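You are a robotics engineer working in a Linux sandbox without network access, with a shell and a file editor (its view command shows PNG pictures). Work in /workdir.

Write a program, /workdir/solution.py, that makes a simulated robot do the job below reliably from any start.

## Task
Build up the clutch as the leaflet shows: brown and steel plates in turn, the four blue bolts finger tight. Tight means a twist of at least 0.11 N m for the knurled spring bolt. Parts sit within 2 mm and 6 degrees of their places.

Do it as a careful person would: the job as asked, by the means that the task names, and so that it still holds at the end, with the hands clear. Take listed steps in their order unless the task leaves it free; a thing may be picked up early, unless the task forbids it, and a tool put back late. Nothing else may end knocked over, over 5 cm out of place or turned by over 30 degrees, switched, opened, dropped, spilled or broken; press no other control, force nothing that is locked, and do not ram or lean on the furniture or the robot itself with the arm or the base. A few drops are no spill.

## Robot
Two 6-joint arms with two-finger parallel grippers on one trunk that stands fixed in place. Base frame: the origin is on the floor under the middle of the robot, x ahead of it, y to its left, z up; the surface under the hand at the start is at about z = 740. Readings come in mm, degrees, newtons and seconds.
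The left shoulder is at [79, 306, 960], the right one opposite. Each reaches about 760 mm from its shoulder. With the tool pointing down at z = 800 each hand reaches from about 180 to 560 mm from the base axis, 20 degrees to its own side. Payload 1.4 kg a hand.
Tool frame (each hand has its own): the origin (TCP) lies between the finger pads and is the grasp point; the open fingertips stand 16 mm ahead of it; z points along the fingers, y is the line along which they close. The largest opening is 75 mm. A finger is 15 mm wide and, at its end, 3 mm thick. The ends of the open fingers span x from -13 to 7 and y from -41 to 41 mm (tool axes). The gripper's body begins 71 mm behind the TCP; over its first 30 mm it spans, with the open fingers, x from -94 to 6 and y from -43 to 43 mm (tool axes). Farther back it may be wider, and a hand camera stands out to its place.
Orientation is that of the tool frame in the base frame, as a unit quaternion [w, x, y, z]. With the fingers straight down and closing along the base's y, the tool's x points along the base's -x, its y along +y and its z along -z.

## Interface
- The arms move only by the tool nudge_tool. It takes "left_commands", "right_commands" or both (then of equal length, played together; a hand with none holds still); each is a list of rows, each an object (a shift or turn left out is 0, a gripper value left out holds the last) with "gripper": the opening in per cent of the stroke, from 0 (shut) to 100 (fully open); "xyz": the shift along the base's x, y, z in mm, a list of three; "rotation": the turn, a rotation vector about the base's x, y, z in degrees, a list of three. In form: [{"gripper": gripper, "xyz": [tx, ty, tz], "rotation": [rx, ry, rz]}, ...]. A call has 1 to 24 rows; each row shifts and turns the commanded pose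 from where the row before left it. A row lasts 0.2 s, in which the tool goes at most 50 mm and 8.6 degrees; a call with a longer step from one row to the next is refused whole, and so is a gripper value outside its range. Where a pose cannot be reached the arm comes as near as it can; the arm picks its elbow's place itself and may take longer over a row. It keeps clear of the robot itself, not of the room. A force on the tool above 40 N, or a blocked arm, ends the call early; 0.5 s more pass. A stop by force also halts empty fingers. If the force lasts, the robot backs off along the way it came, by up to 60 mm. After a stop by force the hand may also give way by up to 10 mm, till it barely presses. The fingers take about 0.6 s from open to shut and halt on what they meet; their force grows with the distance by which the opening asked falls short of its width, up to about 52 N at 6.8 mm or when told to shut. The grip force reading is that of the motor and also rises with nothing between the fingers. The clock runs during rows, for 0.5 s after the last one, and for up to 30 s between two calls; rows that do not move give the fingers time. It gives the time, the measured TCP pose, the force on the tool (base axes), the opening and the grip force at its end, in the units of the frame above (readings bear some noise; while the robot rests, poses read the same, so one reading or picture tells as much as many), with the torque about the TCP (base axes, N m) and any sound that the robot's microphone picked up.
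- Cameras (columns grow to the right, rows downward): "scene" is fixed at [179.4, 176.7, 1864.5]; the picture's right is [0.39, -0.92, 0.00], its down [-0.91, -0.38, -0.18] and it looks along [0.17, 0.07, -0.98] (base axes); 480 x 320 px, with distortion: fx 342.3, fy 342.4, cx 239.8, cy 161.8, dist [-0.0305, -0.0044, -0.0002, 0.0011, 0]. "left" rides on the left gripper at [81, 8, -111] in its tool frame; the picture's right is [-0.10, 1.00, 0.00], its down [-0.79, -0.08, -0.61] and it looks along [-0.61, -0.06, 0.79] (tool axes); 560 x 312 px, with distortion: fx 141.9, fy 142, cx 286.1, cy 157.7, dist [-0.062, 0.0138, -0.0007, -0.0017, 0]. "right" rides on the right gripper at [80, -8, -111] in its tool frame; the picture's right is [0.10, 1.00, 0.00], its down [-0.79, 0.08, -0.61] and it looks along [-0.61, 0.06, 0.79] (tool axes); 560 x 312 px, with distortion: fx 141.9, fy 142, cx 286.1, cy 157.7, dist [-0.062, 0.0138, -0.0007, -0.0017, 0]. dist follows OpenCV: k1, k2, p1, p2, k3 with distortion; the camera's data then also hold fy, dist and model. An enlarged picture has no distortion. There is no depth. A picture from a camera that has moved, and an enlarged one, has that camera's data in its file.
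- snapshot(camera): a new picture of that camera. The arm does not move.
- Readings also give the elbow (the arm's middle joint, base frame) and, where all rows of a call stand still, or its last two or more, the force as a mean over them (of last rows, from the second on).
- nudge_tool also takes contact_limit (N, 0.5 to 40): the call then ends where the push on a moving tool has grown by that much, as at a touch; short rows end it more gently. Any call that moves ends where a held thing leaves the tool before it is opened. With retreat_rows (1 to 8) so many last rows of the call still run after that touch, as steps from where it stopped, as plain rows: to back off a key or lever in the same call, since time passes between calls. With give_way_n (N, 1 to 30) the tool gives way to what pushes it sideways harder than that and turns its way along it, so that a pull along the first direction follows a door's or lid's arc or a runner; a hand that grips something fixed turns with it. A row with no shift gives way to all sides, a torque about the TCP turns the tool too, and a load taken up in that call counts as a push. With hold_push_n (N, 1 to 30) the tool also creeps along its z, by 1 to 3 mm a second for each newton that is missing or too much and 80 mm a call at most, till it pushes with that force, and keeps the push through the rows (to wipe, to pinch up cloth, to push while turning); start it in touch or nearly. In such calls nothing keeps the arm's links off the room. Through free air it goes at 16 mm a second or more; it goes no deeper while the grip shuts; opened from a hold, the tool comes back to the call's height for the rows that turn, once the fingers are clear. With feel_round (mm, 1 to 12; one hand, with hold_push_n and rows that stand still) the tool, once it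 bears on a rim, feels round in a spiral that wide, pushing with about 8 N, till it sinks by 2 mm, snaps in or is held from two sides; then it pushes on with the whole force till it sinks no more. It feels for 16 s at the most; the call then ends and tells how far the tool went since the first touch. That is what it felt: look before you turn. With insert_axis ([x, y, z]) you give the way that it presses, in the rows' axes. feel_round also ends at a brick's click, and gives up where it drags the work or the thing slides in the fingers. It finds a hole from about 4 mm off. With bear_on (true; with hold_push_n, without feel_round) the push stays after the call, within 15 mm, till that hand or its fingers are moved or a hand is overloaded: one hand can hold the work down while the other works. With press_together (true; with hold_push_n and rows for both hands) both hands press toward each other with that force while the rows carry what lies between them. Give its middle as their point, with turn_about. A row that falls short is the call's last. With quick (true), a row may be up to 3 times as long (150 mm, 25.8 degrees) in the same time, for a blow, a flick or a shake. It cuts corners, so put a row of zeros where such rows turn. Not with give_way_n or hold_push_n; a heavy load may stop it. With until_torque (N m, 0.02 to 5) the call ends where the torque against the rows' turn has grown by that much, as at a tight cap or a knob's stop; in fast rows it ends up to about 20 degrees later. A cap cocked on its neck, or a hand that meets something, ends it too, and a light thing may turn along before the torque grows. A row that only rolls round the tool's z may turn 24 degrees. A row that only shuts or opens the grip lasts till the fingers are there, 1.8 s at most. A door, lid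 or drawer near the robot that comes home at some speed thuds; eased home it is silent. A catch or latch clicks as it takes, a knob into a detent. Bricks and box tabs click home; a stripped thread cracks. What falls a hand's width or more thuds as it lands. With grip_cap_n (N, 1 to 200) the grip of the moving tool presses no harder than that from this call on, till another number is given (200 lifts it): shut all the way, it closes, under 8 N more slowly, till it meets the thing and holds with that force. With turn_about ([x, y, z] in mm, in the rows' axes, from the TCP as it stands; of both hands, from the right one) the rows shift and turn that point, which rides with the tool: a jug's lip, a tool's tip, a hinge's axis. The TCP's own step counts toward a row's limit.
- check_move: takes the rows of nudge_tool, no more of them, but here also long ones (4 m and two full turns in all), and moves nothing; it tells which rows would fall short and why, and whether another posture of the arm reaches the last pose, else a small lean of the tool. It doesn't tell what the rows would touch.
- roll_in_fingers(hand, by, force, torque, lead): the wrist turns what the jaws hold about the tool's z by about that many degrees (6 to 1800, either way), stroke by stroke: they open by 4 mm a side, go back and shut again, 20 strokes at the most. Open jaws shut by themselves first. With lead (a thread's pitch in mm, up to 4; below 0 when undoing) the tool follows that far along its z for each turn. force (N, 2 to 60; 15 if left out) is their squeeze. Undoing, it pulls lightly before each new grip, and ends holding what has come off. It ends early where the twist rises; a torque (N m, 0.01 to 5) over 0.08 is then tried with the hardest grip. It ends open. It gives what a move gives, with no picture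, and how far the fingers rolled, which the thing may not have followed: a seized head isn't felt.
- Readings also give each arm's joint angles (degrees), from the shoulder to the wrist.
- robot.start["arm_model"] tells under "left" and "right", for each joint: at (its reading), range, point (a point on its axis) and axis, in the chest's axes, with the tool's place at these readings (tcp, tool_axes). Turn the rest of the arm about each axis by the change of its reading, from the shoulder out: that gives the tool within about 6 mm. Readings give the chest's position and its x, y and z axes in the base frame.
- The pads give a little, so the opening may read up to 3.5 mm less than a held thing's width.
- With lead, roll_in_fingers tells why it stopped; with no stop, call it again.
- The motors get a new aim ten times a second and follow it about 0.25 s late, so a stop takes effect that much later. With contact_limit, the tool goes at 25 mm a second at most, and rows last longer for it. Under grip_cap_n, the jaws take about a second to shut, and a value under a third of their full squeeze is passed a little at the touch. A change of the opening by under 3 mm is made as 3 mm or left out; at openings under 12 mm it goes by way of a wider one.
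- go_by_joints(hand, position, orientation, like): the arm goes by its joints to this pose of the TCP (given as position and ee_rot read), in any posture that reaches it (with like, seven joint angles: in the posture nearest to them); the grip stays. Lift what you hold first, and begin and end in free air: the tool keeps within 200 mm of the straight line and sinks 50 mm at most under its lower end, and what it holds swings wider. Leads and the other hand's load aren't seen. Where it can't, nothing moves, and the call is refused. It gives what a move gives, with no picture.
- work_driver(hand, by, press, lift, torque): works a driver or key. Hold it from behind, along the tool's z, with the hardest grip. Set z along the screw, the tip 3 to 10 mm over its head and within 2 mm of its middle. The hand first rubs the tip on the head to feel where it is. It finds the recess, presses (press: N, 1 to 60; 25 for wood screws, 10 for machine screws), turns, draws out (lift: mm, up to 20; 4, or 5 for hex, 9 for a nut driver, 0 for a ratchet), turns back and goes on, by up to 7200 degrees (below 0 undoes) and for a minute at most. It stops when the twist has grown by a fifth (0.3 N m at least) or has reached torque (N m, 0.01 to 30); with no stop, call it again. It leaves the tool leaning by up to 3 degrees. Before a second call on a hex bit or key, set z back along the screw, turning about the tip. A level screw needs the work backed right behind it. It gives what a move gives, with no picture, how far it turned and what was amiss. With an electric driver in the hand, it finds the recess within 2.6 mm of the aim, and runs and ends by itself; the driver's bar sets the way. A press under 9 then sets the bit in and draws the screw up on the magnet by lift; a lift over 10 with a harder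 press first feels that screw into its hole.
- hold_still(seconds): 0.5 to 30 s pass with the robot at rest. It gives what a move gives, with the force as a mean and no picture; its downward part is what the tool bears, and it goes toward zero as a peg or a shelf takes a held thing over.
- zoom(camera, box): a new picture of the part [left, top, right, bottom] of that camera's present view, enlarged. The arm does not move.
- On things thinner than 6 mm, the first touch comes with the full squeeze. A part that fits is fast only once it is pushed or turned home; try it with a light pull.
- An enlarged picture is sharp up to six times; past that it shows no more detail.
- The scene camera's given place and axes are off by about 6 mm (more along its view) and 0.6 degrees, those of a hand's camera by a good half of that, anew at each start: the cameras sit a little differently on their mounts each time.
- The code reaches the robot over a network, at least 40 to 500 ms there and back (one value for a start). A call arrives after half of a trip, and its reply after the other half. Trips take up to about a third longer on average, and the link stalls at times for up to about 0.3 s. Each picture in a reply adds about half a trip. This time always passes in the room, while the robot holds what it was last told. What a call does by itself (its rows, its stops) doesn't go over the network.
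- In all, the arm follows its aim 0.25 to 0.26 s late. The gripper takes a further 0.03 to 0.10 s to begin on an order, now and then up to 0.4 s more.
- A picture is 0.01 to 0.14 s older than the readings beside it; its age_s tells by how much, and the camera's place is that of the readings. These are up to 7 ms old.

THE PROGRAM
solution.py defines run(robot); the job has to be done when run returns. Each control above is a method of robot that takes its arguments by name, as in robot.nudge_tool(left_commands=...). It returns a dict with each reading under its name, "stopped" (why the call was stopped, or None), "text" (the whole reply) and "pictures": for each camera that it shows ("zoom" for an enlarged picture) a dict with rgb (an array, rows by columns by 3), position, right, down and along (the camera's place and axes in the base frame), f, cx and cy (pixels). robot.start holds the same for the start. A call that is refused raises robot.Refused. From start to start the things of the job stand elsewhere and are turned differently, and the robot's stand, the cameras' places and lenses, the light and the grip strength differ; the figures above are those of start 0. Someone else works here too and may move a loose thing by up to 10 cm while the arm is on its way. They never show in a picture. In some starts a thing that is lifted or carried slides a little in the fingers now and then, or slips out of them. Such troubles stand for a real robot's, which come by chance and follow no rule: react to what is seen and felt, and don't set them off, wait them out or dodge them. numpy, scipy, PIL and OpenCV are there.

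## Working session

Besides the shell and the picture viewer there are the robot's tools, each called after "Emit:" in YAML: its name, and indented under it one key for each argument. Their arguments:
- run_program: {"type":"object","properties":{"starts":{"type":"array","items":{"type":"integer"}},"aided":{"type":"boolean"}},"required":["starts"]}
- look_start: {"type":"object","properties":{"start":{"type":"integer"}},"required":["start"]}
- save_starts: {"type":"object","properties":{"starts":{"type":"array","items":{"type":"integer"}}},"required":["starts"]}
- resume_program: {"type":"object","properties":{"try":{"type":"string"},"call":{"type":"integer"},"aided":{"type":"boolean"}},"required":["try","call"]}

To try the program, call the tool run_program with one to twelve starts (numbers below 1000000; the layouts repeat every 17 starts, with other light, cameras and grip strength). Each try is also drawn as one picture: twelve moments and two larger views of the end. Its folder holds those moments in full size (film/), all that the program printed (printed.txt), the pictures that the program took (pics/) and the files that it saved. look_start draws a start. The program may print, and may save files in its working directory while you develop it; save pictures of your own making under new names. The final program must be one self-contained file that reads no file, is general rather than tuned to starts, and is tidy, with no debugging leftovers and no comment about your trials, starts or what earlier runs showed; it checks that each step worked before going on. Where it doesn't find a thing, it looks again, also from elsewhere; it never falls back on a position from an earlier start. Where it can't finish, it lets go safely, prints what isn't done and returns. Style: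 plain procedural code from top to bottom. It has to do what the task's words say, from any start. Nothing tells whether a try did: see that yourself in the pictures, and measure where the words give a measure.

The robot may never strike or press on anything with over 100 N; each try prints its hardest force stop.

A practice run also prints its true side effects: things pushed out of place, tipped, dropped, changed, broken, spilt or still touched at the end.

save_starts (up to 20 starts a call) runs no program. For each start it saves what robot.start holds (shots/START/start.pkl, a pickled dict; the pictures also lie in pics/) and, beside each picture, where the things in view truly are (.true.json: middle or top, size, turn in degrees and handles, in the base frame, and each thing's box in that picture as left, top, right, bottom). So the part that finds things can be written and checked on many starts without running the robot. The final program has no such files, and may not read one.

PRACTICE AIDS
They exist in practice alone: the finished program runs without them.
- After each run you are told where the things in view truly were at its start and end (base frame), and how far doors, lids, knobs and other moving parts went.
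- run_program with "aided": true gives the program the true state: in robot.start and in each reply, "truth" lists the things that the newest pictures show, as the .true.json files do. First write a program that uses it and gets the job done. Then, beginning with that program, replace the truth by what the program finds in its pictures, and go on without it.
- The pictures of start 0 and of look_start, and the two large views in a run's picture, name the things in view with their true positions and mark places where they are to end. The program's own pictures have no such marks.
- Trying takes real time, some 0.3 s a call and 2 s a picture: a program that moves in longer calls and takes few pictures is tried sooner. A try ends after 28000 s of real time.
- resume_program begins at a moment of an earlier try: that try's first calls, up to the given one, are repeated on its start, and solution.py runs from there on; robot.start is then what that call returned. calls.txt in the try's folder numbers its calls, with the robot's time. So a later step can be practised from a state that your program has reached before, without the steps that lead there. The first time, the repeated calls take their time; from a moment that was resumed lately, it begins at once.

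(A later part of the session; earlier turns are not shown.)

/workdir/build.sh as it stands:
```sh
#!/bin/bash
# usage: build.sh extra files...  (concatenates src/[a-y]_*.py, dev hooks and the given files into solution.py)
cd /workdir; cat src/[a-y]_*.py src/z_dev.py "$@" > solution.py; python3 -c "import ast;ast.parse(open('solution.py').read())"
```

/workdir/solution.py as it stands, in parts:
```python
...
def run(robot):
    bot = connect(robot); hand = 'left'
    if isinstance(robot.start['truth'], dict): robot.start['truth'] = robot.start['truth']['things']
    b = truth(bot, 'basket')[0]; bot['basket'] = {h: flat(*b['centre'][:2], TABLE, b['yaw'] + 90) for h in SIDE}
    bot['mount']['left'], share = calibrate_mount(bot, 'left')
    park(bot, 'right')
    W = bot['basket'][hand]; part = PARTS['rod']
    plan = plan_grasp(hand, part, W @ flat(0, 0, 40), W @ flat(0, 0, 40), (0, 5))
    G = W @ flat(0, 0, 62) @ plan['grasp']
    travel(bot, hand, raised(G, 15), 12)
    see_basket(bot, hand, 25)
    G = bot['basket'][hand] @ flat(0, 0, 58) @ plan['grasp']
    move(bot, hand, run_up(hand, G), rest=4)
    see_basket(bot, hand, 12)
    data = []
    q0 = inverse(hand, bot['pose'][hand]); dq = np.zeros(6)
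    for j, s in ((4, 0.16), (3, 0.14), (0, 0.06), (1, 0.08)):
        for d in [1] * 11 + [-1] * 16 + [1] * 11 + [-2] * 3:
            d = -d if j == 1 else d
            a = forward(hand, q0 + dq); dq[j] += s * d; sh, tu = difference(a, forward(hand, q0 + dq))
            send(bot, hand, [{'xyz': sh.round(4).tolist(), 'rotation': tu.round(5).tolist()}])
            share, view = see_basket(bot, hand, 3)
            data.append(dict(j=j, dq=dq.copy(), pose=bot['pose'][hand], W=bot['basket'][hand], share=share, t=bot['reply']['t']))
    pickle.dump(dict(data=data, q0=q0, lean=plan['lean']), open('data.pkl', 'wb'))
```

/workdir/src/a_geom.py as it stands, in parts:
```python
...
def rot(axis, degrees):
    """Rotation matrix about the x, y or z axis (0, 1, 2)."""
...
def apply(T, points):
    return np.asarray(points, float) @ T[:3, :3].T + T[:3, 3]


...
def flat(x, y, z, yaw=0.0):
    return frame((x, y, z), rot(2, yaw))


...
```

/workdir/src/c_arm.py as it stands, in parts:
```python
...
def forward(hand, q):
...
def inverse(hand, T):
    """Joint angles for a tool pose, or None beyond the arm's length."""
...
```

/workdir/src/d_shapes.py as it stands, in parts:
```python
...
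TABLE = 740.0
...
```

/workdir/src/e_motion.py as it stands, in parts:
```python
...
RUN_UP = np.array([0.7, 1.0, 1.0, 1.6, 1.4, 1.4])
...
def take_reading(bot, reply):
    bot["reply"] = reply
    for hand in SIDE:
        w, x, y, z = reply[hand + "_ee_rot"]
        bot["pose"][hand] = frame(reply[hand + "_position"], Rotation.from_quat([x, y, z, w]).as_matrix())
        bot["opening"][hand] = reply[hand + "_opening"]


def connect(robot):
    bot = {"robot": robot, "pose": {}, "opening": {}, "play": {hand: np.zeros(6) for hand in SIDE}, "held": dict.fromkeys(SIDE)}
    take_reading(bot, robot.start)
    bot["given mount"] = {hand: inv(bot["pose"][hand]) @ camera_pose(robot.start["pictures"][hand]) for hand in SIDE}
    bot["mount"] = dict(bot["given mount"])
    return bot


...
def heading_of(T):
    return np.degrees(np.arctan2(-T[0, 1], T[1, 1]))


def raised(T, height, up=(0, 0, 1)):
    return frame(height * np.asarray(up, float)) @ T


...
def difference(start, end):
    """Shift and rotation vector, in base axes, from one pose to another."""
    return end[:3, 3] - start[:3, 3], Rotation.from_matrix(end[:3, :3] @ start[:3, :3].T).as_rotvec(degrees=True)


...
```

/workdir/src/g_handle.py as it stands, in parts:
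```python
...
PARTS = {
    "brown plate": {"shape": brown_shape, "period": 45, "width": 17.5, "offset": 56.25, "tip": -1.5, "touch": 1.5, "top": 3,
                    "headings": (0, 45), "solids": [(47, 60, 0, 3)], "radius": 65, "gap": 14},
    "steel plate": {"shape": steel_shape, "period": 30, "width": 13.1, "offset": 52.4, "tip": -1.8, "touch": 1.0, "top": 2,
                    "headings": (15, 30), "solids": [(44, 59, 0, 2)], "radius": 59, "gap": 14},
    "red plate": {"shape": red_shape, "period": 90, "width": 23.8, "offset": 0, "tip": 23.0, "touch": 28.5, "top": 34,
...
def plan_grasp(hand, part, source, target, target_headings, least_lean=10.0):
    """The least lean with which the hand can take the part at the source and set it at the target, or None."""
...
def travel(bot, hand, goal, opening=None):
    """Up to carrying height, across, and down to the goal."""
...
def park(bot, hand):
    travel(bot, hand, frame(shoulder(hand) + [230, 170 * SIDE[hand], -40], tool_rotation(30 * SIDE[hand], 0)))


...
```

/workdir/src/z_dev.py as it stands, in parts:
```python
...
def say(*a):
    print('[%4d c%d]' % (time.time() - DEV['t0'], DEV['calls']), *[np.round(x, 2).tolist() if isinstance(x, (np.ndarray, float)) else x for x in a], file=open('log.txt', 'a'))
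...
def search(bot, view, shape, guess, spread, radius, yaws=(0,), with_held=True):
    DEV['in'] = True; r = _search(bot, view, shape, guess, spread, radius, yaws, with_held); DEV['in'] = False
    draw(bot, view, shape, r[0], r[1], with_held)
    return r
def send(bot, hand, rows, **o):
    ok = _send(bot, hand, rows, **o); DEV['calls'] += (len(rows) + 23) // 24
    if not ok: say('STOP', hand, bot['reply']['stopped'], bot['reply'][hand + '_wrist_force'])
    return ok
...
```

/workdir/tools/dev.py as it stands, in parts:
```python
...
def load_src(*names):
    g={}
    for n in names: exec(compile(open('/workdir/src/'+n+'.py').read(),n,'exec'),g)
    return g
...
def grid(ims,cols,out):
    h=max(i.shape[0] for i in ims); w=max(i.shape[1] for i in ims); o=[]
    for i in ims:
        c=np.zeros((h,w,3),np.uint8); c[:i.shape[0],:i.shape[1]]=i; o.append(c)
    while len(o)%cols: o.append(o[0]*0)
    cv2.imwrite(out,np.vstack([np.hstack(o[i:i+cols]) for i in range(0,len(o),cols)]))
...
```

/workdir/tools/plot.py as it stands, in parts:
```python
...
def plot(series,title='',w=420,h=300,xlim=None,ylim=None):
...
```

View /tmp/a.png

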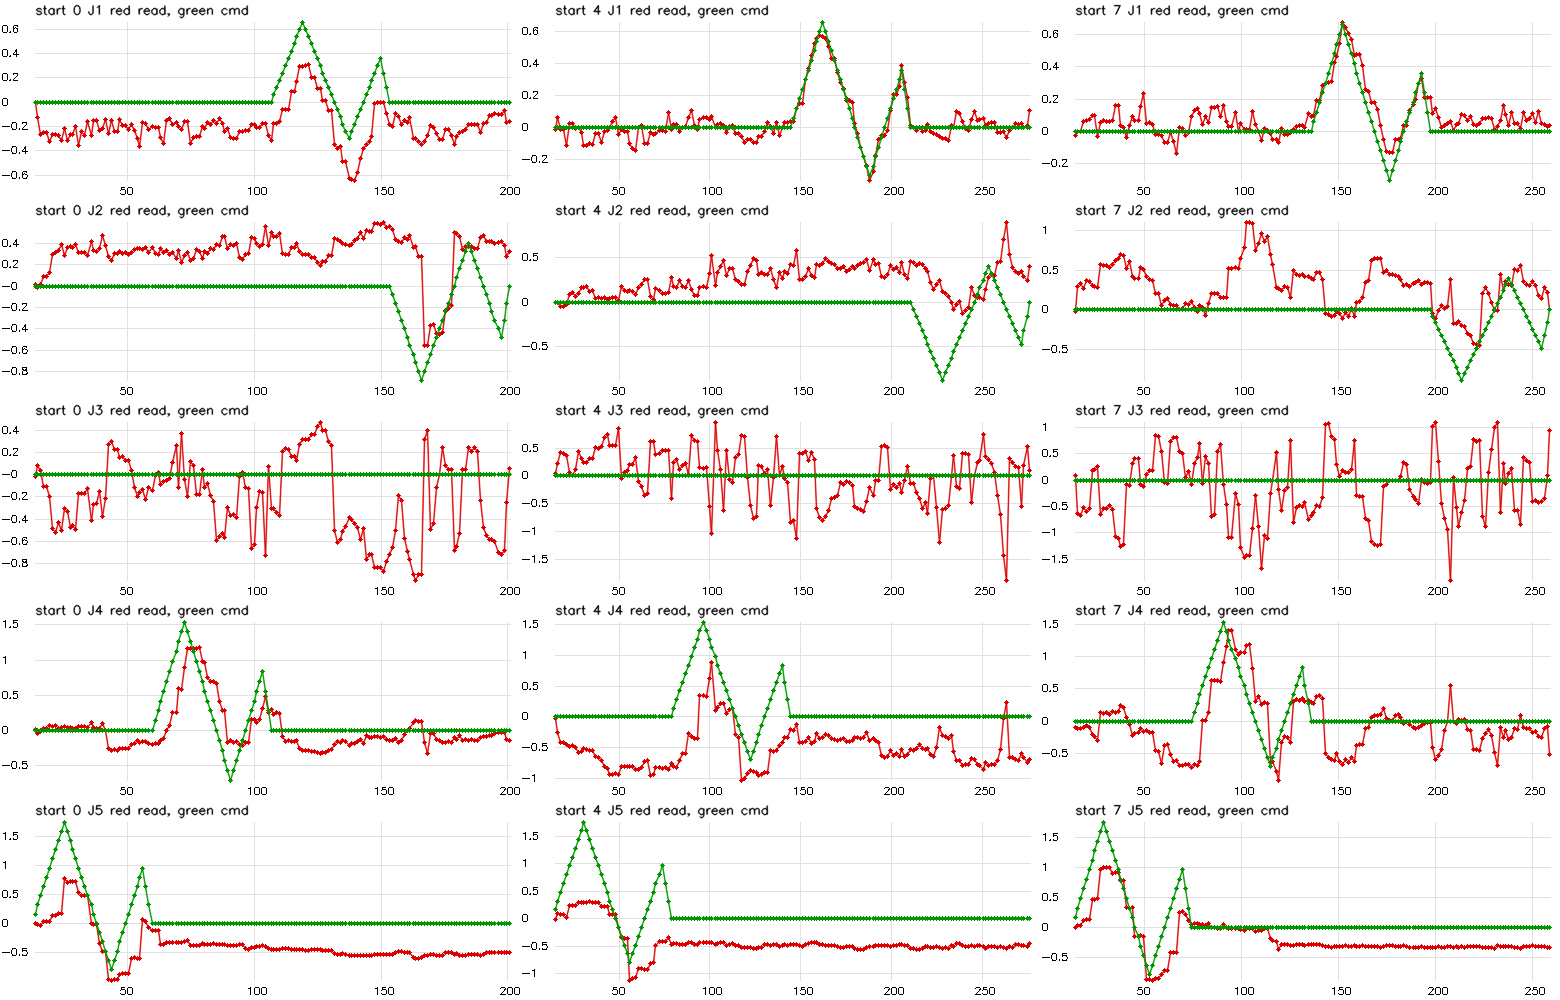

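```bash
cd /workdir && cat > /tmp/run4.py <<'EOF'

def truth(bot, name):
    return [t for t in bot['robot'].start['truth'] if name in t['name']]

def run(robot):
    bot = connect(robot); hand = 'left'
    if isinstance(robot.start['truth'], dict): robot.start['truth'] = robot.start['truth']['things']
    b = truth(bot, 'basket')[0]; W = flat(*b['centre'][:2], TABLE, b['yaw'] + 90)
    park(bot, 'right')
    part = PARTS['rod']
    plan = plan_grasp(hand, part, W @ flat(0, 0, 40), W @ flat(0, 0, 40), (0, 5))
    G = W @ flat(0, 0, 80) @ plan['grasp']
    travel(bot, hand, G, 12)
    data = []; Z = {'xyz': [0, 0, 0]}
    def rec(kind, r):
        take_reading(bot, r); data.append(dict(kind=kind, pose=bot['pose'][hand], t=r['t'], q=r['left_joint angles'], f=r['left_wrist_force'], text=r['text']))
    N = lambda rows, **k: robot.nudge_tool(left_commands=rows, **k)
    tiny = lambda i, s=0.02: {'xyz': [0, 0, s * (-1) ** i]}
    for i in range(12): rec('hold', robot.hold_still(seconds=0.5))
    for i in range(14): rec('zero', N([Z]))
    for i in range(14): rec('tiny', N([tiny(i)]))
    for i in range(8): rec('hold2', robot.hold_still(seconds=0.5))
    for i in range(14): rec('tiny+4z', N([tiny(i)] + [Z] * 4))
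    for i in range(14): rec('grip', N([{'gripper': 20 + 10 * (i % 2)}]))
    for i in range(14): rec('limit', N([tiny(i)], contact_limit=35))
    for i in range(14): rec('quick', N([tiny(i)], quick=True))
    for i in range(14): rec('giveway', N([tiny(i)], give_way_n=30))
    for i in range(14): rec('other', robot.nudge_tool(right_commands=[tiny(i, 2)]))
    r = bot['reply']; p, q = r['left_position'], r['left_ee_rot']
    for i in range(10):
        try: rec('joints', robot.go_by_joints(hand='left', position=p, orientation=q))
        except robot.Refused as e: say('refused', str(e)); break
    pickle.dump(dict(data=data), open('data.pkl', 'wb'))
EOF
./build.sh /tmp/run4.py
```

```text
(no output)
```

Emit:
run_program:
  starts: [7]
  aided: true

```text
start 7: the program ran to its end; ended at 171 s after 144 calls; force stops 0; side effects: none; picture: runs/014_start7/film.png
truly, at the start (base frame, mm): clutch basket on its stand middle [548.0, 131.0, 773.0], turned -82.0 degrees; brown friction plate middle [512.0, 496.0, 752.0], turned -70.0 degrees; steel drive plate middle [527.0, -103.0, 752.0], turned -90.0 degrees; brown friction plate middle [506.0, 342.0, 752.0], turned -70.0 degrees; steel drive plate middle [373.0, -103.0, 752.0], turned -90.0 degrees; brown friction plate middle [358.0, 502.0, 752.0], turned -70.0 degrees; steel drive plate middle [373.0, -257.0, 752.0], turned -90.0 degrees; brown friction plate middle [352.0, 348.0, 752.0], turned -70.0 degrees; clutch push rod middle [319.0, 197.0, 762.0], turned -89.0 degrees; clutch pusher middle [320.0, 145.0, 754.0], turned -89.0 degrees; needle thrust bearing middle [321.0, 93.0, 752.0], turned -89.0 degrees; thrust washer middle [322.0, 41.0, 752.0], turned -89.0 degrees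; red pressure plate middle [517.0, -244.0, 761.0], turned 14.0 degrees; clutch spring middle [407.0, 199.0, 759.0], turned -89.0 degrees; clutch spring middle [408.0, 147.0, 759.0], turned -89.0 degrees; clutch spring middle [399.0, 75.0, 759.0], turned 157.0 degrees
truly, at the end (base frame, mm): clutch basket on its stand middle [548.0, 131.0, 773.0], turned -82.0 degrees; brown friction plate middle [512.0, 496.0, 752.0], turned -70.0 degrees; steel drive plate middle [527.0, -103.0, 752.0], turned -90.0 degrees; brown friction plate middle [506.0, 342.0, 752.0], turned -70.0 degrees; steel drive plate middle [373.0, -103.0, 752.0], turned -90.0 degrees; brown friction plate middle [358.0, 502.0, 752.0], turned -70.0 degrees; steel drive plate middle [373.0, -257.0, 752.0], turned -90.0 degrees; brown friction plate middle [352.0, 348.0, 752.0], turned -70.0 degrees; clutch push rod middle [319.0, 197.0, 762.0], turned -89.0 degrees; clutch pusher middle [320.0, 145.0, 754.0], turned -89.0 degrees; needle thrust bearing middle [321.0, 93.0, 752.0], turned -89.0 degrees; thrust washer middle [322.0, 41.0, 752.0], turned -89.0 degrees; red pressure plate middle [517.0, -244.0, 761.0], turned 14.0 degrees; clutch spring middle [407.0, 199.0, 759.0], turned -89.0 degrees; clutch spring middle [408.0, 147.0, 759.0], turned -89.0 degrees; clutch spring middle [399.0, 75.0, 759.0], turned 157.0 degrees
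```

```bash
cd /workdir && cat > /tmp/h6.py <<'EOF'
import sys; sys.path.insert(0,'/workdir/tools'); from dev import *; from plot import plot
G=load_src('a_geom','b_edges','c_arm'); globals().update(G)
d=pickle.load(open(sys.argv[1]+'/data.pkl','rb'))['data']
q=np.array([inverse('left',x['pose']) for x in d]); q-=q[0]; P=np.array([x['pose'][:3,3] for x in d]); P-=P[0]; k=[x['kind'] for x in d]
for kind in dict.fromkeys(k):
    m=np.array([a==kind for a in k]); print('%-8s'%kind,'q step rms',np.sqrt((np.diff(q[m],axis=0)**2).mean(0)).round(3),'pos sd',P[m].std(0).round(2),'mean',P[m].mean(0).round(1)); print('     J3',q[m,2].round(2).tolist())
print(d[30]['text'][:900]); print(d[-1]['text'][:500])
EOF
python3 /tmp/h6.py runs/014_start7; cat runs/014_start7/log.txt
```

```text
hold     q step rms [0.005 0.068 0.131 0.094 0.007 0.005] pos sd [0.17 0.05 0.23] mean [0.3 0.1 0.4]
     J3 [0.0, -0.1, -0.13, -0.23, -0.28, -0.28, -0.39, -0.01, -0.11, -0.11, -0.14, -0.16]
zero     q step rms [0.004 0.018 0.044 0.027 0.004 0.03 ] pos sd [0.07 0.03 0.14] mean [0.6 0.  0.9]
     J3 [-0.24, -0.17, -0.17, -0.17, -0.27, -0.27, -0.3, -0.3, -0.3, -0.32, -0.4, -0.4, -0.43, -0.43]
tiny     q step rms [0.011 0.062 0.121 0.09  0.034 0.007] pos sd [0.06 0.05 0.14] mean [ 0.8 -0.1  1.3]
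     J3 [-0.43, -0.43, -0.54, -0.54, -0.57, -0.57, -0.62, -0.62, -0.21, -0.21, -0.29, -0.32, -0.32, -0.24]
hold2    q step rms [0.001 0.016 0.033 0.019 0.    0.001] pos sd [0.05 0.   0.06] mean [ 1.  -0.1  1.6]
     J3 [-0.24, -0.24, -0.27, -0.35, -0.35, -0.35, -0.35, -0.37]
tiny+4z  q step rms [0.002 0.06  0.117 0.087 0.006 0.002] pos sd [0.07 0.   0.06] mean [ 1.1 -0.2  1.8]
     J3 [-0.4, -0.4, -0.48, -0.48, -0.5, -0.5, -0.5, -0.1, -0.18, -0.18, -0.18, -0.18, -0.2, -0.2]
grip     q step rms [0.028 0.061 0.19  0.122 0.07  0.019] pos sd [0.99 0.24 1.52] mean [ 0.4 -0.5  0.6]
     J3 [-0.14, -0.08, -0.0, -0.3, 0.21, 0.39, 0.36, 0.1, 0.08, 0.08, 0.1, 0.15, 0.15, 0.15]
limit    q step rms [0. 0. 0. 0. 0. 0.] pos sd [0. 0. 0.] mean [-0.2 -0.6 -0.4]
     J3 [0.15, 0.15, 0.15, 0.15, 0.15, 0.15, 0.15, 0.15, 0.15, 0.15, 0.15, 0.15, 0.15, 0.15]
quick    q step rms [0. 0. 0. 0. 0. 0.] pos sd [0. 0. 0.] mean [-0.2 -0.6 -0.4]
     J3 [0.15, 0.15, 0.15, 0.15, 0.15, 0.15, 0.15, 0.15, 0.15, 0.15, 0.15, 0.15, 0.15, 0.15]
giveway  q step rms [0.008 0.066 0.127 0.107 0.028 0.005] pos sd [0.07 0.03 0.27] mean [-2.7  0.2 -3.2]
     J3 [2.7, 2.94, 2.94, 2.92, 2.92, 2.9, 2.9, 2.88, 2.85, 3.22, 3.1, 3.1, 3.08, 3.06]
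other    q step rms [0.005 0.019 0.046 0.029 0.001 0.004] pos sd [0.11 0.03 0.21] mean [-2.5  0.2 -2.4]
     J3 [3.06, 3.04, 3.04, 3.01, 2.94, 2.92, 2.92, 2.82, 2.85, 2.8, 2.8, 2.71, 2.71, 2.68]
joints   q step rms [0.003 0.03  0.068 0.039 0.001 0.003] pos sd [0.17 0.05 0.17] mean [-2.7  0.2 -2.9]
     J3 [3.38, 3.36, 3.27, 3.17, 3.17, 3.06, 3.03, 2.96, 2.89, 2.89]
t: 42.9
left_position: [545.5, 134.1, 862.8]
left_ee_rot: [0.121, 0.145, 0.982, -0.018]
left_wrist_force: [1.2, -0.1, -0.4]
left_mean force: [1.54, -0.12, 0.13]
left_moment: [0.02, 0.0, 0.02]
left_opening: 11.8
left_finger_force: 0.1
left_joint angles: [18.8, 58.4, 0.0, 43.4, 64.1, 90.5, 2.0]
left_elbow: [292.0, 220.9, 1098.1]
right_position: [289.5, -471.7, 917.7]
right_ee_rot: [-0.001, 0.262, 0.965, -0.001]
right_wrist_force: [0.2, 0.5, -0.1]
right_mean force: [-0.74, 0.63, 0.21]
right_moment: [-0.02, 0.04, -0.07]
right_opening: 75.1
right_finger_force: 0.1
right_joint angles: [-35.9, 14.4, 0.0, 102.7, 63.1, 90.1, -5.5]
right_elbow: [128.9, -350.1, 1215.9]
left joints allow a turn about the tool's z of: [120.0, -120.0]
chest position: [0.1, 0.0, 960.1]
chest axes: [[1.0, 0.0, 0.0], [0.0, 1.0, 0.0], [0.0, 0.0, 1.0]]
t: 171.0
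left_position: [542.3, 134.3, 858.9]
left_ee_rot: [0.121, 0.146, 0.982, -0.019]
left_wrist_force: [-2.3, 0.2, -1.6]
left_moment: [-0.01, 0.0, 0.02]
left_opening: 21.8
left_finger_force: 0.0
left_joint angles: [18.9, 57.2, 0.0, 46.5, 62.2, 90.4, 1.9]
left_elbow: [288.9, 222.0, 1103.1]
right_position: [288.9, -470.8, 918.0]
right_ee_rot: [-0.002, 0.261, 0.965, 0.0]
right_wrist_force: [-0.7, 0.7, -0.3]
right_moment: [0.0, 0.02, -0.02]
right_opening: 75.1
right_finger_force: 0.0
right_jointcat: runs/014_start7/log.txt: No such file or directory
```

```bash
cd /workdir && python3 - <<'EOF'
s=open('/tmp/run4.py').read()
i=s.index("    for i in range(12): rec('hold'"); j=s.index("    pickle.dump")
s=s[:i]+'''    q0 = inverse(hand, bot['pose'][hand]); dq = np.zeros(6)
    def J(j, d, n=1):
        rows = []
        for k in range(n):
            a = forward(hand, q0 + dq); dq[j] += d / n; sh, tu = difference(a, forward(hand, q0 + dq))
            rows.append({'xyz': sh.round(5).tolist(), 'rotation': tu.round(6).tolist()})
        return rows
    robot.hold_still(seconds=4)
    sg = lambda i: 1 if i % 6 < 3 else -1
    for size in (0.1, 0.3, 1.0):
        for i in range(12): rec('y%.1f' % size, N([{'xyz': [0.3 * size * sg(i), size * sg(i), 0]}]))
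    for i in range(12): rec('J5 .16', N(J(4, .16 * sg(i))))
    for i in range(12): rec('J5 .16/8', N(J(4, .16 * sg(i), 8)))
    for i in range(12): rec('J5 .16 lim', N(J(4, .16 * sg(i)), contact_limit=35))
    for i in range(12): rec('J5 .16 quick', N(J(4, .16 * sg(i)), quick=True))
    for i in range(12): rec('J5 .16+4z', N(J(4, .16 * sg(i)) + [Z] * 4))
    for i in range(12): rec('J5 .16+4tiny', N(J(4, .16 * sg(i)) + [tiny(k) for k in range(4)]))
    for i in range(12): rec('J6 .5', N(J(5, .5 * sg(i))))
    for i in range(12): rec('J1 .3', N(J(0, .3 * sg(i))))
'''+s[j:]
open('/tmp/run4.py','w').write(s)
EOF
sed -i "s/print('     J3',q\[m,2\].round(2).tolist())/print('     J3',[x['q'][3] for x in d if x['kind']==kind],'J5',[x['q'][5] for x in d if x['kind']==kind])/; /d\[30\]/d" /tmp/h6.py; ./build.sh /tmp/run4.py
```

```text
(no output)
```

Emit:
run_program:
  starts: [7]
  aided: true

```text
start 7: the program ran to its end; ended at 183 s after 135 calls; force stops 0; side effects: none; picture: runs/015_start7/film.png
truly, at the start (base frame, mm): clutch basket on its stand middle [548.0, 131.0, 773.0], turned -82.0 degrees; brown friction plate middle [512.0, 496.0, 752.0], turned -70.0 degrees; steel drive plate middle [527.0, -103.0, 752.0], turned -90.0 degrees; brown friction plate middle [506.0, 342.0, 752.0], turned -70.0 degrees; steel drive plate middle [373.0, -103.0, 752.0], turned -90.0 degrees; brown friction plate middle [358.0, 502.0, 752.0], turned -70.0 degrees; steel drive plate middle [373.0, -257.0, 752.0], turned -90.0 degrees; brown friction plate middle [352.0, 348.0, 752.0], turned -70.0 degrees; clutch push rod middle [319.0, 197.0, 762.0], turned -89.0 degrees; clutch pusher middle [320.0, 145.0, 754.0], turned -89.0 degrees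; needle thrust bearing middle [321.0, 93.0, 752.0], turned -89.0 degrees; thrust washer middle [322.0, 41.0, 752.0], turned -89.0 degrees; red pressure plate middle [517.0, -244.0, 761.0], turned 14.0 degrees; clutch spring middle [407.0, 199.0, 759.0], turned -89.0 degrees; clutch spring middle [408.0, 147.0, 759.0], turned -89.0 degrees; clutch spring middle [399.0, 75.0, 759.0], turned 157.0 degrees
truly, at the end (base frame, mm): clutch basket on its stand middle [548.0, 131.0, 773.0], turned -82.0 degrees; brown friction plate middle [512.0, 496.0, 752.0], turned -70.0 degrees; steel drive plate middle [527.0, -103.0, 752.0], turned -90.0 degrees; brown friction plate middle [506.0, 342.0, 752.0], turned -70.0 degrees; steel drive plate middle [373.0, -103.0, 752.0], turned -90.0 degrees; brown friction plate middle [358.0, 502.0, 752.0], turned -70.0 degrees; steel drive plate middle [373.0, -257.0, 752.0], turned -90.0 degrees; brown friction plate middle [352.0, 348.0, 752.0], turned -70.0 degrees; clutch push rod middle [319.0, 197.0, 762.0], turned -89.0 degrees; clutch pusher middle [320.0, 145.0, 754.0], turned -89.0 degrees; needle thrust bearing middle [321.0, 93.0, 752.0], turned -89.0 degrees; thrust washer middle [322.0, 41.0, 752.0], turned -89.0 degrees; red pressure plate middle [517.0, -244.0, 761.0], turned 14.0 degrees; clutch spring middle [407.0, 199.0, 759.0], turned -89.0 degrees; clutch spring middle [408.0, 147.0, 759.0], turned -89.0 degrees; clutch spring middle [399.0, 75.0, 759.0], turned 157.0 degrees
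```

```bash
cd /workdir && python3 /tmp/h6.py runs/015_start7
```

```text
y0.1     q step rms [0.016 0.13  0.263 0.187 0.051 0.015] pos sd [0.21 0.31 0.21] mean [-0.  -0.4 -0.1]
     J3 [42.9, 42.9, 42.8, 42.8, 42.7, 42.8, 42.9, 42.9, 42.9, 42.9, 42.9, 42.9] J5 [90.5, 90.5, 90.5, 90.5, 90.5, 90.5, 90.5, 90.5, 90.5, 90.5, 90.5, 90.5]
y0.3     q step rms [0.039 0.08  0.394 0.14  0.045 0.024] pos sd [1.56 0.58 1.6 ] mean [-0.5  0.1 -0.9]
     J3 [42.9, 42.9, 43.5, 43.6, 43.6, 42.5, 42.6, 42.6, 42.6, 42.6, 43.3, 43.3] J5 [90.5, 90.5, 90.5, 90.5, 90.5, 90.5, 90.5, 90.5, 90.5, 90.5, 90.5, 90.5]
y1.0     q step rms [0.097 0.176 0.459 0.231 0.06  0.061] pos sd [1.37 0.94 1.57] mean [-1.5  1.8 -2.8]
     J3 [43.3, 42.7, 42.7, 43.5, 43.1, 43.6, 43.8, 44.0, 43.7, 43.6, 43.9, 43.8] J5 [90.5, 90.4, 90.4, 90.4, 90.4, 90.4, 90.4, 90.4, 90.4, 90.4, 90.4, 90.4]
J5 .16   q step rms [0.063 0.132 0.349 0.192 0.083 0.036] pos sd [0.94 0.81 1.1 ] mean [-0.6 -0.1 -1.4]
     J3 [43.8, 43.2, 43.0, 43.0, 43.3, 43.5, 43.5, 43.2, 43.1, 43.1, 43.0, 43.0] J5 [90.4, 90.4, 90.5, 90.5, 90.5, 90.5, 90.5, 90.5, 90.5, 90.5, 90.5, 90.5]
J5 .16/8 q step rms [0.08  0.156 0.59  0.265 0.039 0.054] pos sd [1.5  0.9  1.39] mean [-0.2  0.3 -1.6]
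     J3 [42.8, 43.3, 43.6, 42.4, 42.8, 43.4, 43.1, 42.7, 43.0, 43.5, 43.1, 42.4] J5 [90.5, 90.5, 90.5, 90.5, 90.5, 90.5, 90.5, 90.5, 90.5, 90.5, 90.5, 90.5]
J5 .16 lim q step rms [0.069 0.11  0.29  0.133 0.07  0.073] pos sd [1.05 0.68 1.  ] mean [ 1.4 -0.4 -0.8]
     J3 [42.4, 42.3, 42.4, 42.4, 42.4, 42.4, 42.4, 42.4, 42.6, 42.6, 43.1, 43.0] J5 [90.5, 90.5, 90.5, 90.5, 90.5, 90.5, 90.5, 90.5, 90.5, 90.5, 90.5, 90.5]
J5 .16 quick q step rms [0.082 0.192 0.541 0.25  0.035 0.079] pos sd [0.95 0.53 1.  ] mean [ 0.2 -0.2 -1.4]
     J3 [43.0, 42.7, 43.0, 43.0, 43.0, 42.8, 42.9, 42.5, 42.3, 42.3, 42.9, 42.8] J5 [90.5, 90.5, 90.5, 90.5, 90.5, 90.5, 90.5, 90.5, 90.5, 90.5, 90.5, 90.5]
J5 .16+4z q step rms [0.065 0.082 0.309 0.146 0.043 0.053] pos sd [1.67 0.76 1.76] mean [-0.6 -0.1 -1.3]
     J3 [42.9, 42.7, 42.6, 43.6, 43.6, 43.2, 43.2, 42.4, 42.4, 42.3, 42.6, 42.6] J5 [90.5, 90.5, 90.5, 90.5, 90.5, 90.5, 90.5, 90.5, 90.5, 90.5, 90.5, 90.5]
J5 .16+4tiny q step rms [0.03  0.104 0.196 0.203 0.044 0.04 ] pos sd [0.74 0.19 0.7 ] mean [ 0.6 -0.4 -0.4]
     J3 [42.6, 42.6, 42.6, 42.6, 42.6, 42.6, 42.6, 42.0, 42.2, 42.2, 42.7, 42.7] J5 [90.5, 90.5, 90.5, 90.5, 90.5, 90.5, 90.5, 90.5, 90.5, 90.5, 90.5, 90.5]
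J6 .5    q step rms [0.065 0.141 0.603 0.204 0.064 0.338] pos sd [1.29 0.52 1.5 ] mean [-1.4 -0.6 -3. ]
     J3 [43.3, 43.3, 42.6, 42.7, 42.8, 42.7, 43.2, 43.3, 42.6, 42.2, 43.8, 43.0] J5 [90.4, 90.4, 90.5, 90.4, 90.3, 90.4, 90.3, 90.4, 90.3, 90.3, 90.3, 90.3]
J1 .3    q step rms [0.242 0.108 0.525 0.133 0.081 0.12 ] pos sd [1.09 2.16 1.62] mean [-2.3 -4.2 -2.6]
     J3 [43.3, 43.4, 42.9, 43.4, 43.4, 42.5, 42.9, 42.9, 42.5, 42.7, 44.0, 44.2] J5 [90.3, 90.2, 90.2, 90.2, 90.2, 90.2, 90.3, 90.3, 90.2, 90.2, 90.2, 90.2]
```

```bash
cd /workdir && cat > /tmp/h7.py <<'EOF'
import sys,re; sys.path.insert(0,'/workdir/tools'); from dev import *; from plot import plot
G=load_src('a_geom','b_edges','c_arm'); globals().update(G)
d=pickle.load(open('runs/015_start7/data.pkl','rb'))['data']
def jac(q):
    T=forward('left',q); J=np.zeros((6,6))
    for j in range(6):
        e=np.zeros(6); e[j]=.01; T2=forward('left',q+e)
        J[:3,j]=(T2[:3,3]-T[:3,3])/1000/np.radians(.01); J[3:,j]=Rotation.from_matrix(T2[:3,:3]@T[:3,:3].T).as_rotvec()/np.radians(.01)
    return J
Q=np.array([np.array(x['q'])[[0,1,3,4,5,6]] for x in d]); tau=[]
for x,q in zip(d,Q):
    m=eval(re.search(r'left_moment: (\[.*?\])',x['text']).group(1)); tau.append(jac(q).T@np.r_[x['f'],m])
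tau=np.array(tau); n=np.arange(len(d)); ims=[]
for j in range(5):
    ims.append(plot([(Q[:,j]+np.random.uniform(-.03,.03,len(d)),tau[:,j],'.')],f'J{j+1} tau vs q',w=300,h=260))
for j in range(5): ims.append(plot([(n,tau[:,j])],f'J{j+1} tau vs call',w=300,h=260))
grid(ims,5,'/tmp/a.png')
EOF
python3 /tmp/h7.py
```

```text
(no output)
```

View /tmp/a.png

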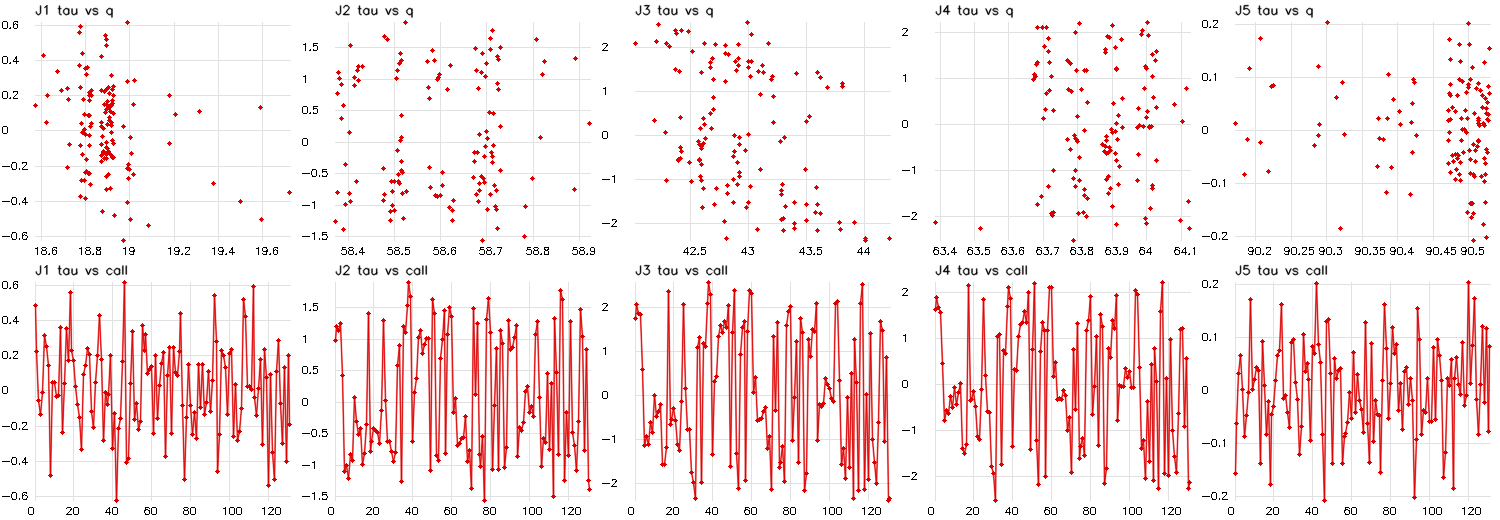

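```bash
cd /workdir
cat > /tmp/run5.py <<'EOF'

def truth(bot, name):
    return [t for t in bot['robot'].start['truth'] if name in t['name']]

def run(robot):
    bot = connect(robot); hand = 'left'
    if isinstance(robot.start['truth'], dict): robot.start['truth'] = robot.start['truth']['things']
    b = truth(bot, 'basket')[0]; W = flat(*b['centre'][:2], TABLE, b['yaw'] + 90)
    park(bot, 'right')
    part = PARTS['rod']; data = []
    least = plan_grasp(hand, part, W @ flat(0, 0, 40), W @ flat(0, 0, 40), (0, 5))['lean']
    for lean in (least, least + 14):
        plan = plan_grasp(hand, part, W @ flat(0, 0, 40), W @ flat(0, 0, 40), (0, 5), lean) or plan
        G = W @ flat(0, 0, 80) @ plan['grasp']
        travel(bot, hand, G, 12)
        q = inverse(hand, G); above = inverse(hand, raised(G, 8)); d = above - q
        back = np.where(np.abs(d) > 0.02, np.sign(d), 1.0) * np.maximum(np.abs(d), RUN_UP); back[[0, 4, 5]] = RUN_UP[[0, 4, 5]]
        say(lean, q, d, back, forward(hand, q + back)[:3, 3] - G[:3, 3])
        F = lambda *s: [forward(hand, q + k * back) for k in s]
        V = {'runup': F(1, 1, .55, .25, .08, 0), 'brisk1': F(1, 1, 0), 'brisk2': F(1, 1, .5, 0), 'long': F(2, 2, 1.33, .67, 0),
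             'v12/2': [raised(G, h) for h in (12, 12, 6, 0)], 'v12/4': [raised(G, h) for h in (12, 12, 9, 6, 3, 0)], 'v20/1': [raised(G, h) for h in (20, 20, 0)]}
        for kind, poses in V.items():
            rows = []; a = G
            for p in poses:
                sh, tu = difference(a, p); a = p; rows.append({'xyz': sh.round(5).tolist(), 'rotation': tu.round(6).tolist()})
            for i in range(9):
                send(bot, hand, rows); r = bot['reply']
                data.append(dict(kind=kind, lean=lean, pose=bot['pose'][hand], q=r['left_joint angles'], G=G))
    pickle.dump(dict(data=data), open('data.pkl', 'wb'))
EOF
cat > /tmp/h8.py <<'EOF'
import sys; sys.path.insert(0,'/workdir/tools'); from dev import *
G=load_src('a_geom','b_edges','c_arm','e_motion'); globals().update(G)
for f in sorted(glob.glob('runs/016_*/data.pkl')):
    d=pickle.load(open(f,'rb'))['data']; print(f); print(open(f.replace('data.pkl','log.txt')).read(),end='')
    for k in dict.fromkeys((x['lean'],x['kind']) for x in d):
        e=[x for x in d if (x['lean'],x['kind'])==k][1:]; R=rot(2,-heading_of(e[0]['G']))
        P=np.array([R@(apply(x['pose'],[0,0,30])-apply(x['G'],[0,0,30])) for x in e])
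        print('  %4.0f %-7s'%k,'sd',P.std(0,ddof=1).round(2),'mean',P.mean(0).round(1),'q sd',np.std([x['q'] for x in e],0)[[0,1,3,4,5]].round(2))
EOF
./build.sh /tmp/run5.py
```

```text
(no output)
```

Emit:
run_program:
  starts: [7,0]
  aided: true

```text
start 7: the program ran to its end; ended at 226 s after 129 calls; force stops 0; side effects: none; picture: runs/016_start7/film.png
truly, at the start (base frame, mm): clutch basket on its stand middle [548.0, 131.0, 773.0], turned -82.0 degrees; brown friction plate middle [512.0, 496.0, 752.0], turned -70.0 degrees; steel drive plate middle [527.0, -103.0, 752.0], turned -90.0 degrees; brown friction plate middle [506.0, 342.0, 752.0], turned -70.0 degrees; steel drive plate middle [373.0, -103.0, 752.0], turned -90.0 degrees; brown friction plate middle [358.0, 502.0, 752.0], turned -70.0 degrees; steel drive plate middle [373.0, -257.0, 752.0], turned -90.0 degrees; brown friction plate middle [352.0, 348.0, 752.0], turned -70.0 degrees; clutch push rod middle [319.0, 197.0, 762.0], turned -89.0 degrees; clutch pusher middle [320.0, 145.0, 754.0], turned -89.0 degrees; needle thrust bearing middle [321.0, 93.0, 752.0], turned -89.0 degrees; thrust washer middle [322.0, 41.0, 752.0], turned -89.0 degrees; red pressure plate middle [517.0, -244.0, 761.0], turned 14.0 degrees; clutch spring middle [407.0, 199.0, 759.0], turned -89.0 degrees; clutch spring middle [408.0, 147.0, 759.0], turned -89.0 degrees; clutch spring middle [399.0, 75.0, 759.0], turned 157.0 degrees
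truly, at the end (base frame, mm): clutch basket on its stand middle [548.0, 131.0, 773.0], turned -82.0 degrees; brown friction plate middle [512.0, 496.0, 752.0], turned -70.0 degrees; steel drive plate middle [527.0, -103.0, 752.0], turned -90.0 degrees; brown friction plate middle [506.0, 342.0, 752.0], turned -70.0 degrees; steel drive plate middle [373.0, -103.0, 752.0], turned -90.0 degrees; brown friction plate middle [358.0, 502.0, 752.0], turned -70.0 degrees; steel drive plate middle [373.0, -257.0, 752.0], turned -90.0 degrees; brown friction plate middle [352.0, 348.0, 752.0], turned -70.0 degrees; clutch push rod middle [319.0, 197.0, 762.0], turned -89.0 degrees; clutch pusher middle [320.0, 145.0, 754.0], turned -89.0 degrees; needle thrust bearing middle [321.0, 93.0, 752.0], turned -89.0 degrees; thrust washer middle [322.0, 41.0, 752.0], turned -89.0 degrees; red pressure plate middle [517.0, -244.0, 761.0], turned 14.0 degrees; clutch spring middle [407.0, 199.0, 759.0], turned -89.0 degrees; clutch spring middle [408.0, 147.0, 759.0], turned -89.0 degrees; clutch spring middle [399.0, 75.0, 759.0], turned 157.0 degrees

start 0: the program ran to its end; ended at 208 s after 129 calls; force stops 0; side effects: none; picture: runs/016_start0/film.png
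truly, at the start (base frame, mm): clutch basket on its stand middle [499.0, 291.0, 773.0], turned -92.0 degrees; brown friction plate middle [469.0, 674.0, 752.0], turned -68.0 degrees; steel drive plate middle [477.0, 47.0, 752.0], turned -90.0 degrees; brown friction plate middle [468.0, 520.0, 752.0], turned -68.0 degrees; steel drive plate middle [323.0, 47.0, 752.0], turned -90.0 degrees; brown friction plate middle [315.0, 675.0, 752.0], turned -68.0 degrees; steel drive plate middle [323.0, -107.0, 752.0], turned -90.0 degrees; brown friction plate middle [314.0, 521.0, 752.0], turned -68.0 degrees; clutch push rod middle [271.0, 372.0, 762.0], turned -97.0 degrees; clutch pusher middle [264.0, 321.0, 754.0], turned -97.0 degrees; needle thrust bearing middle [258.0, 269.0, 752.0], turned -97.0 degrees; thrust washer middle [251.0, 217.0, 752.0], turned -97.0 degrees; red pressure plate middle [477.0, -107.0, 761.0], turned -90.0 degrees; clutch spring middle [358.0, 361.0, 759.0], turned -97.0 degrees; clutch spring middle [352.0, 310.0, 759.0], turned -97.0 degrees; clutch spring middle [345.0, 258.0, 759.0], turned -97.0 degrees
truly, at the end (base frame, mm): clutch basket on its stand middle [499.0, 291.0, 773.0], turned -92.0 degrees; brown friction plate middle [469.0, 674.0, 752.0], turned -68.0 degrees; steel drive plate middle [477.0, 47.0, 752.0], turned -90.0 degrees; brown friction plate middle [468.0, 520.0, 752.0], turned -68.0 degrees; steel drive plate middle [323.0, 47.0, 752.0], turned -90.0 degrees; brown friction plate middle [315.0, 675.0, 752.0], turned -68.0 degrees; steel drive plate middle [323.0, -107.0, 752.0], turned -90.0 degrees; brown friction plate middle [314.0, 521.0, 752.0], turned -68.0 degrees; clutch pusher middle [264.0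, 321.0, 754.0], turned -97.0 degrees; needle thrust bearing middle [258.0, 269.0, 752.0], turned -97.0 degrees; thrust washer middle [251.0, 217.0, 752.0], turned -97.0 degrees; red pressure plate middle [477.0, -107.0, 761.0], turned -90.0 degrees; clutch spring middle [358.0, 361.0, 759.0], turned -97.0 degrees; clutch spring middle [352.0, 310.0, 759.0], turned -97.0 degrees; clutch spring middle [345.0, 258.0, 759.0], turned -97.0 degrees; clutch spring middle [339.0, 206.0, 759.0], turned -97.0 degrees
```

```bash
cd /workdir && python3 /tmp/h8.py
```

```text
runs/016_start0/data.pkl
[   7 c2] 10.0 [1.2, 40.65, 75.73, 53.62, 89.86, -0.79] [0.0, -0.41, -1.17, 1.58, 0.0, 0.0] [0.7, -1.0, -1.17, 1.6, 1.4, 1.4] [0.77, -2.37, 12.36]
[ 113 c66] 24.0 [1.11, 27.76, 98.1, 30.14, 89.64, -0.81] [0.0, -0.63, -0.99, 1.62, 0.0, 0.0] [0.7, -1.0, -1.0, 1.62, 1.4, 1.4] [0.59, -2.33, 10.73]
    10 runup   sd [0.45 0.35 0.44] mean [-0.7  1.8 -1. ] q sd [0.06 0.1  0.21 0.17 0.03]
    10 brisk1  sd [0.49 0.58 0.99] mean [-1.   1.7 -1.1] q sd [0.07 0.21 0.33 0.26 0.05]
    10 brisk2  sd [0.54 0.36 0.59] mean [ 0.   1.7 -1.4] q sd [0.07 0.13 0.25 0.22 0.06]
    10 long    sd [0.46 0.33 0.71] mean [-0.8  2.3 -1.2] q sd [0.04 0.17 0.41 0.34 0.05]
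    10 v12/2   sd [0.72 0.29 0.65] mean [-0.8  2.5 -1.5] q sd [0.03 0.07 0.2  0.09 0.  ]
    10 v12/4   sd [0.22 0.13 0.41] mean [ 0.1  2.4 -1.3] q sd [0.   0.05 0.08 0.07 0.  ]
    10 v20/1   sd [1.12 0.51 0.55] mean [-3.3  2.2 -0.8] q sd [0.06 0.23 0.39 0.14 0.  ]
    24 runup   sd [0.69 0.55 0.44] mean [ 1.5  1.4 -2. ] q sd [0.12 0.1  0.18 0.09 0.2 ]
    24 brisk1  sd [1.06 0.58 0.46] mean [ 0.7  1.7 -1.8] q sd [0.07 0.2  0.31 0.15 0.1 ]
    24 brisk2  sd [0.73 0.52 0.49] mean [ 0.9  2.5 -1.9] q sd [0.07 0.09 0.16 0.17 0.08]
    24 long    sd [0.38 0.45 0.45] mean [ 0.8  3.  -2.2] q sd [0.04 0.12 0.18 0.21 0.05]
    24 v12/2   sd [0.27 0.28 0.43] mean [ 1.3  2.9 -2.2] q sd [0.05 0.07 0.07 0.07 0.  ]
    24 v12/4   sd [0.55 0.21 0.46] mean [ 1.9  3.1 -2. ] q sd [0.04 0.1  0.19 0.08 0.  ]
    24 v20/1   sd [0.4  0.47 0.99] mean [-0.1  2.8 -1.9] q sd [0.07 0.15 0.19 0.15 0.09]
runs/016_start7/data.pkl
[   7 c2] 14.0 [19.1, 58.76, 43.19, 64.06, 90.51, 2.04] [0.0, 0.18, -2.16, 1.98, 0.0, 0.0] [0.7, 1.0, -2.16, 1.98, 1.4, 1.4] [-2.31, -2.65, 0.96]
[ 119 c66] 28.0 [19.3, 41.02, 77.72, 33.28, 91.08, 2.03] [0.0, -0.48, -1.06, 1.54, 0.0, 0.0] [0.7, -1.0, -1.06, 1.6, 1.4, 1.4] [-0.5, -3.28, 12.47]
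    14 runup   sd [1.14 0.63 1.64] mean [0.3 1.5 0.4] q sd [0.1  0.24 0.69 0.41 0.1 ]
    14 brisk1  sd [1.49 0.54 1.46] mean [0.4 2.  1.3] q sd [0.07 0.24 0.59 0.37 0.1 ]
    14 brisk2  sd [1.15 0.49 0.99] mean [-0.   1.4 -0.4] q sd [0.05 0.26 0.63 0.3  0.11]
    14 long    sd [0.66 0.62 0.34] mean [-0.1  1.7 -0.3] q sd [0.1  0.39 0.74 0.46 0.09]
    14 v12/2   sd [1.13 0.7  1.46] mean [0.6 1.  2.5] q sd [0.09 0.11 0.23 0.21 0.  ]
    14 v12/4   sd [1.06 0.33 2.65] mean [0.8 1.3 1.8] q sd [0.04 0.19 0.41 0.26 0.  ]
    14 v20/1   sd [0.82 0.65 1.76] mean [-3.3  0.8 -1.1] q sd [0.07 0.26 0.42 0.22 0.03]
    28 runup   sd [0.42 0.69 0.7 ] mean [3.4 0.4 0.4] q sd [0.08 0.09 0.17 0.21 0.11]
    28 brisk1  sd [1.22 1.12 1.12] mean [ 2.9  1.  -0.1] q sd [0.11 0.13 0.33 0.19 0.11]
    28 brisk2  sd [1.05 0.58 1.03] mean [2.8 0.4 0.8] q sd [0.08 0.11 0.25 0.19 0.07]
    28 long    sd [0.74 0.75 0.76] mean [2.7 1.1 1.1] q sd [0.07 0.19 0.36 0.26 0.09]
    28 v12/2   sd [0.87 0.54 0.33] mean [2.7 1.1 0.7] q sd [0.07 0.12 0.17 0.07 0.  ]
    28 v12/4   sd [0.71 0.71 0.59] mean [2.9 1.1 0.8] q sd [0.08 0.08 0.2  0.12 0.05]
    28 v20/1   sd [1.15 0.92 0.83] mean [1.3 0.6 0.5] q sd [0.1  0.23 0.4  0.16 0.05]
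```

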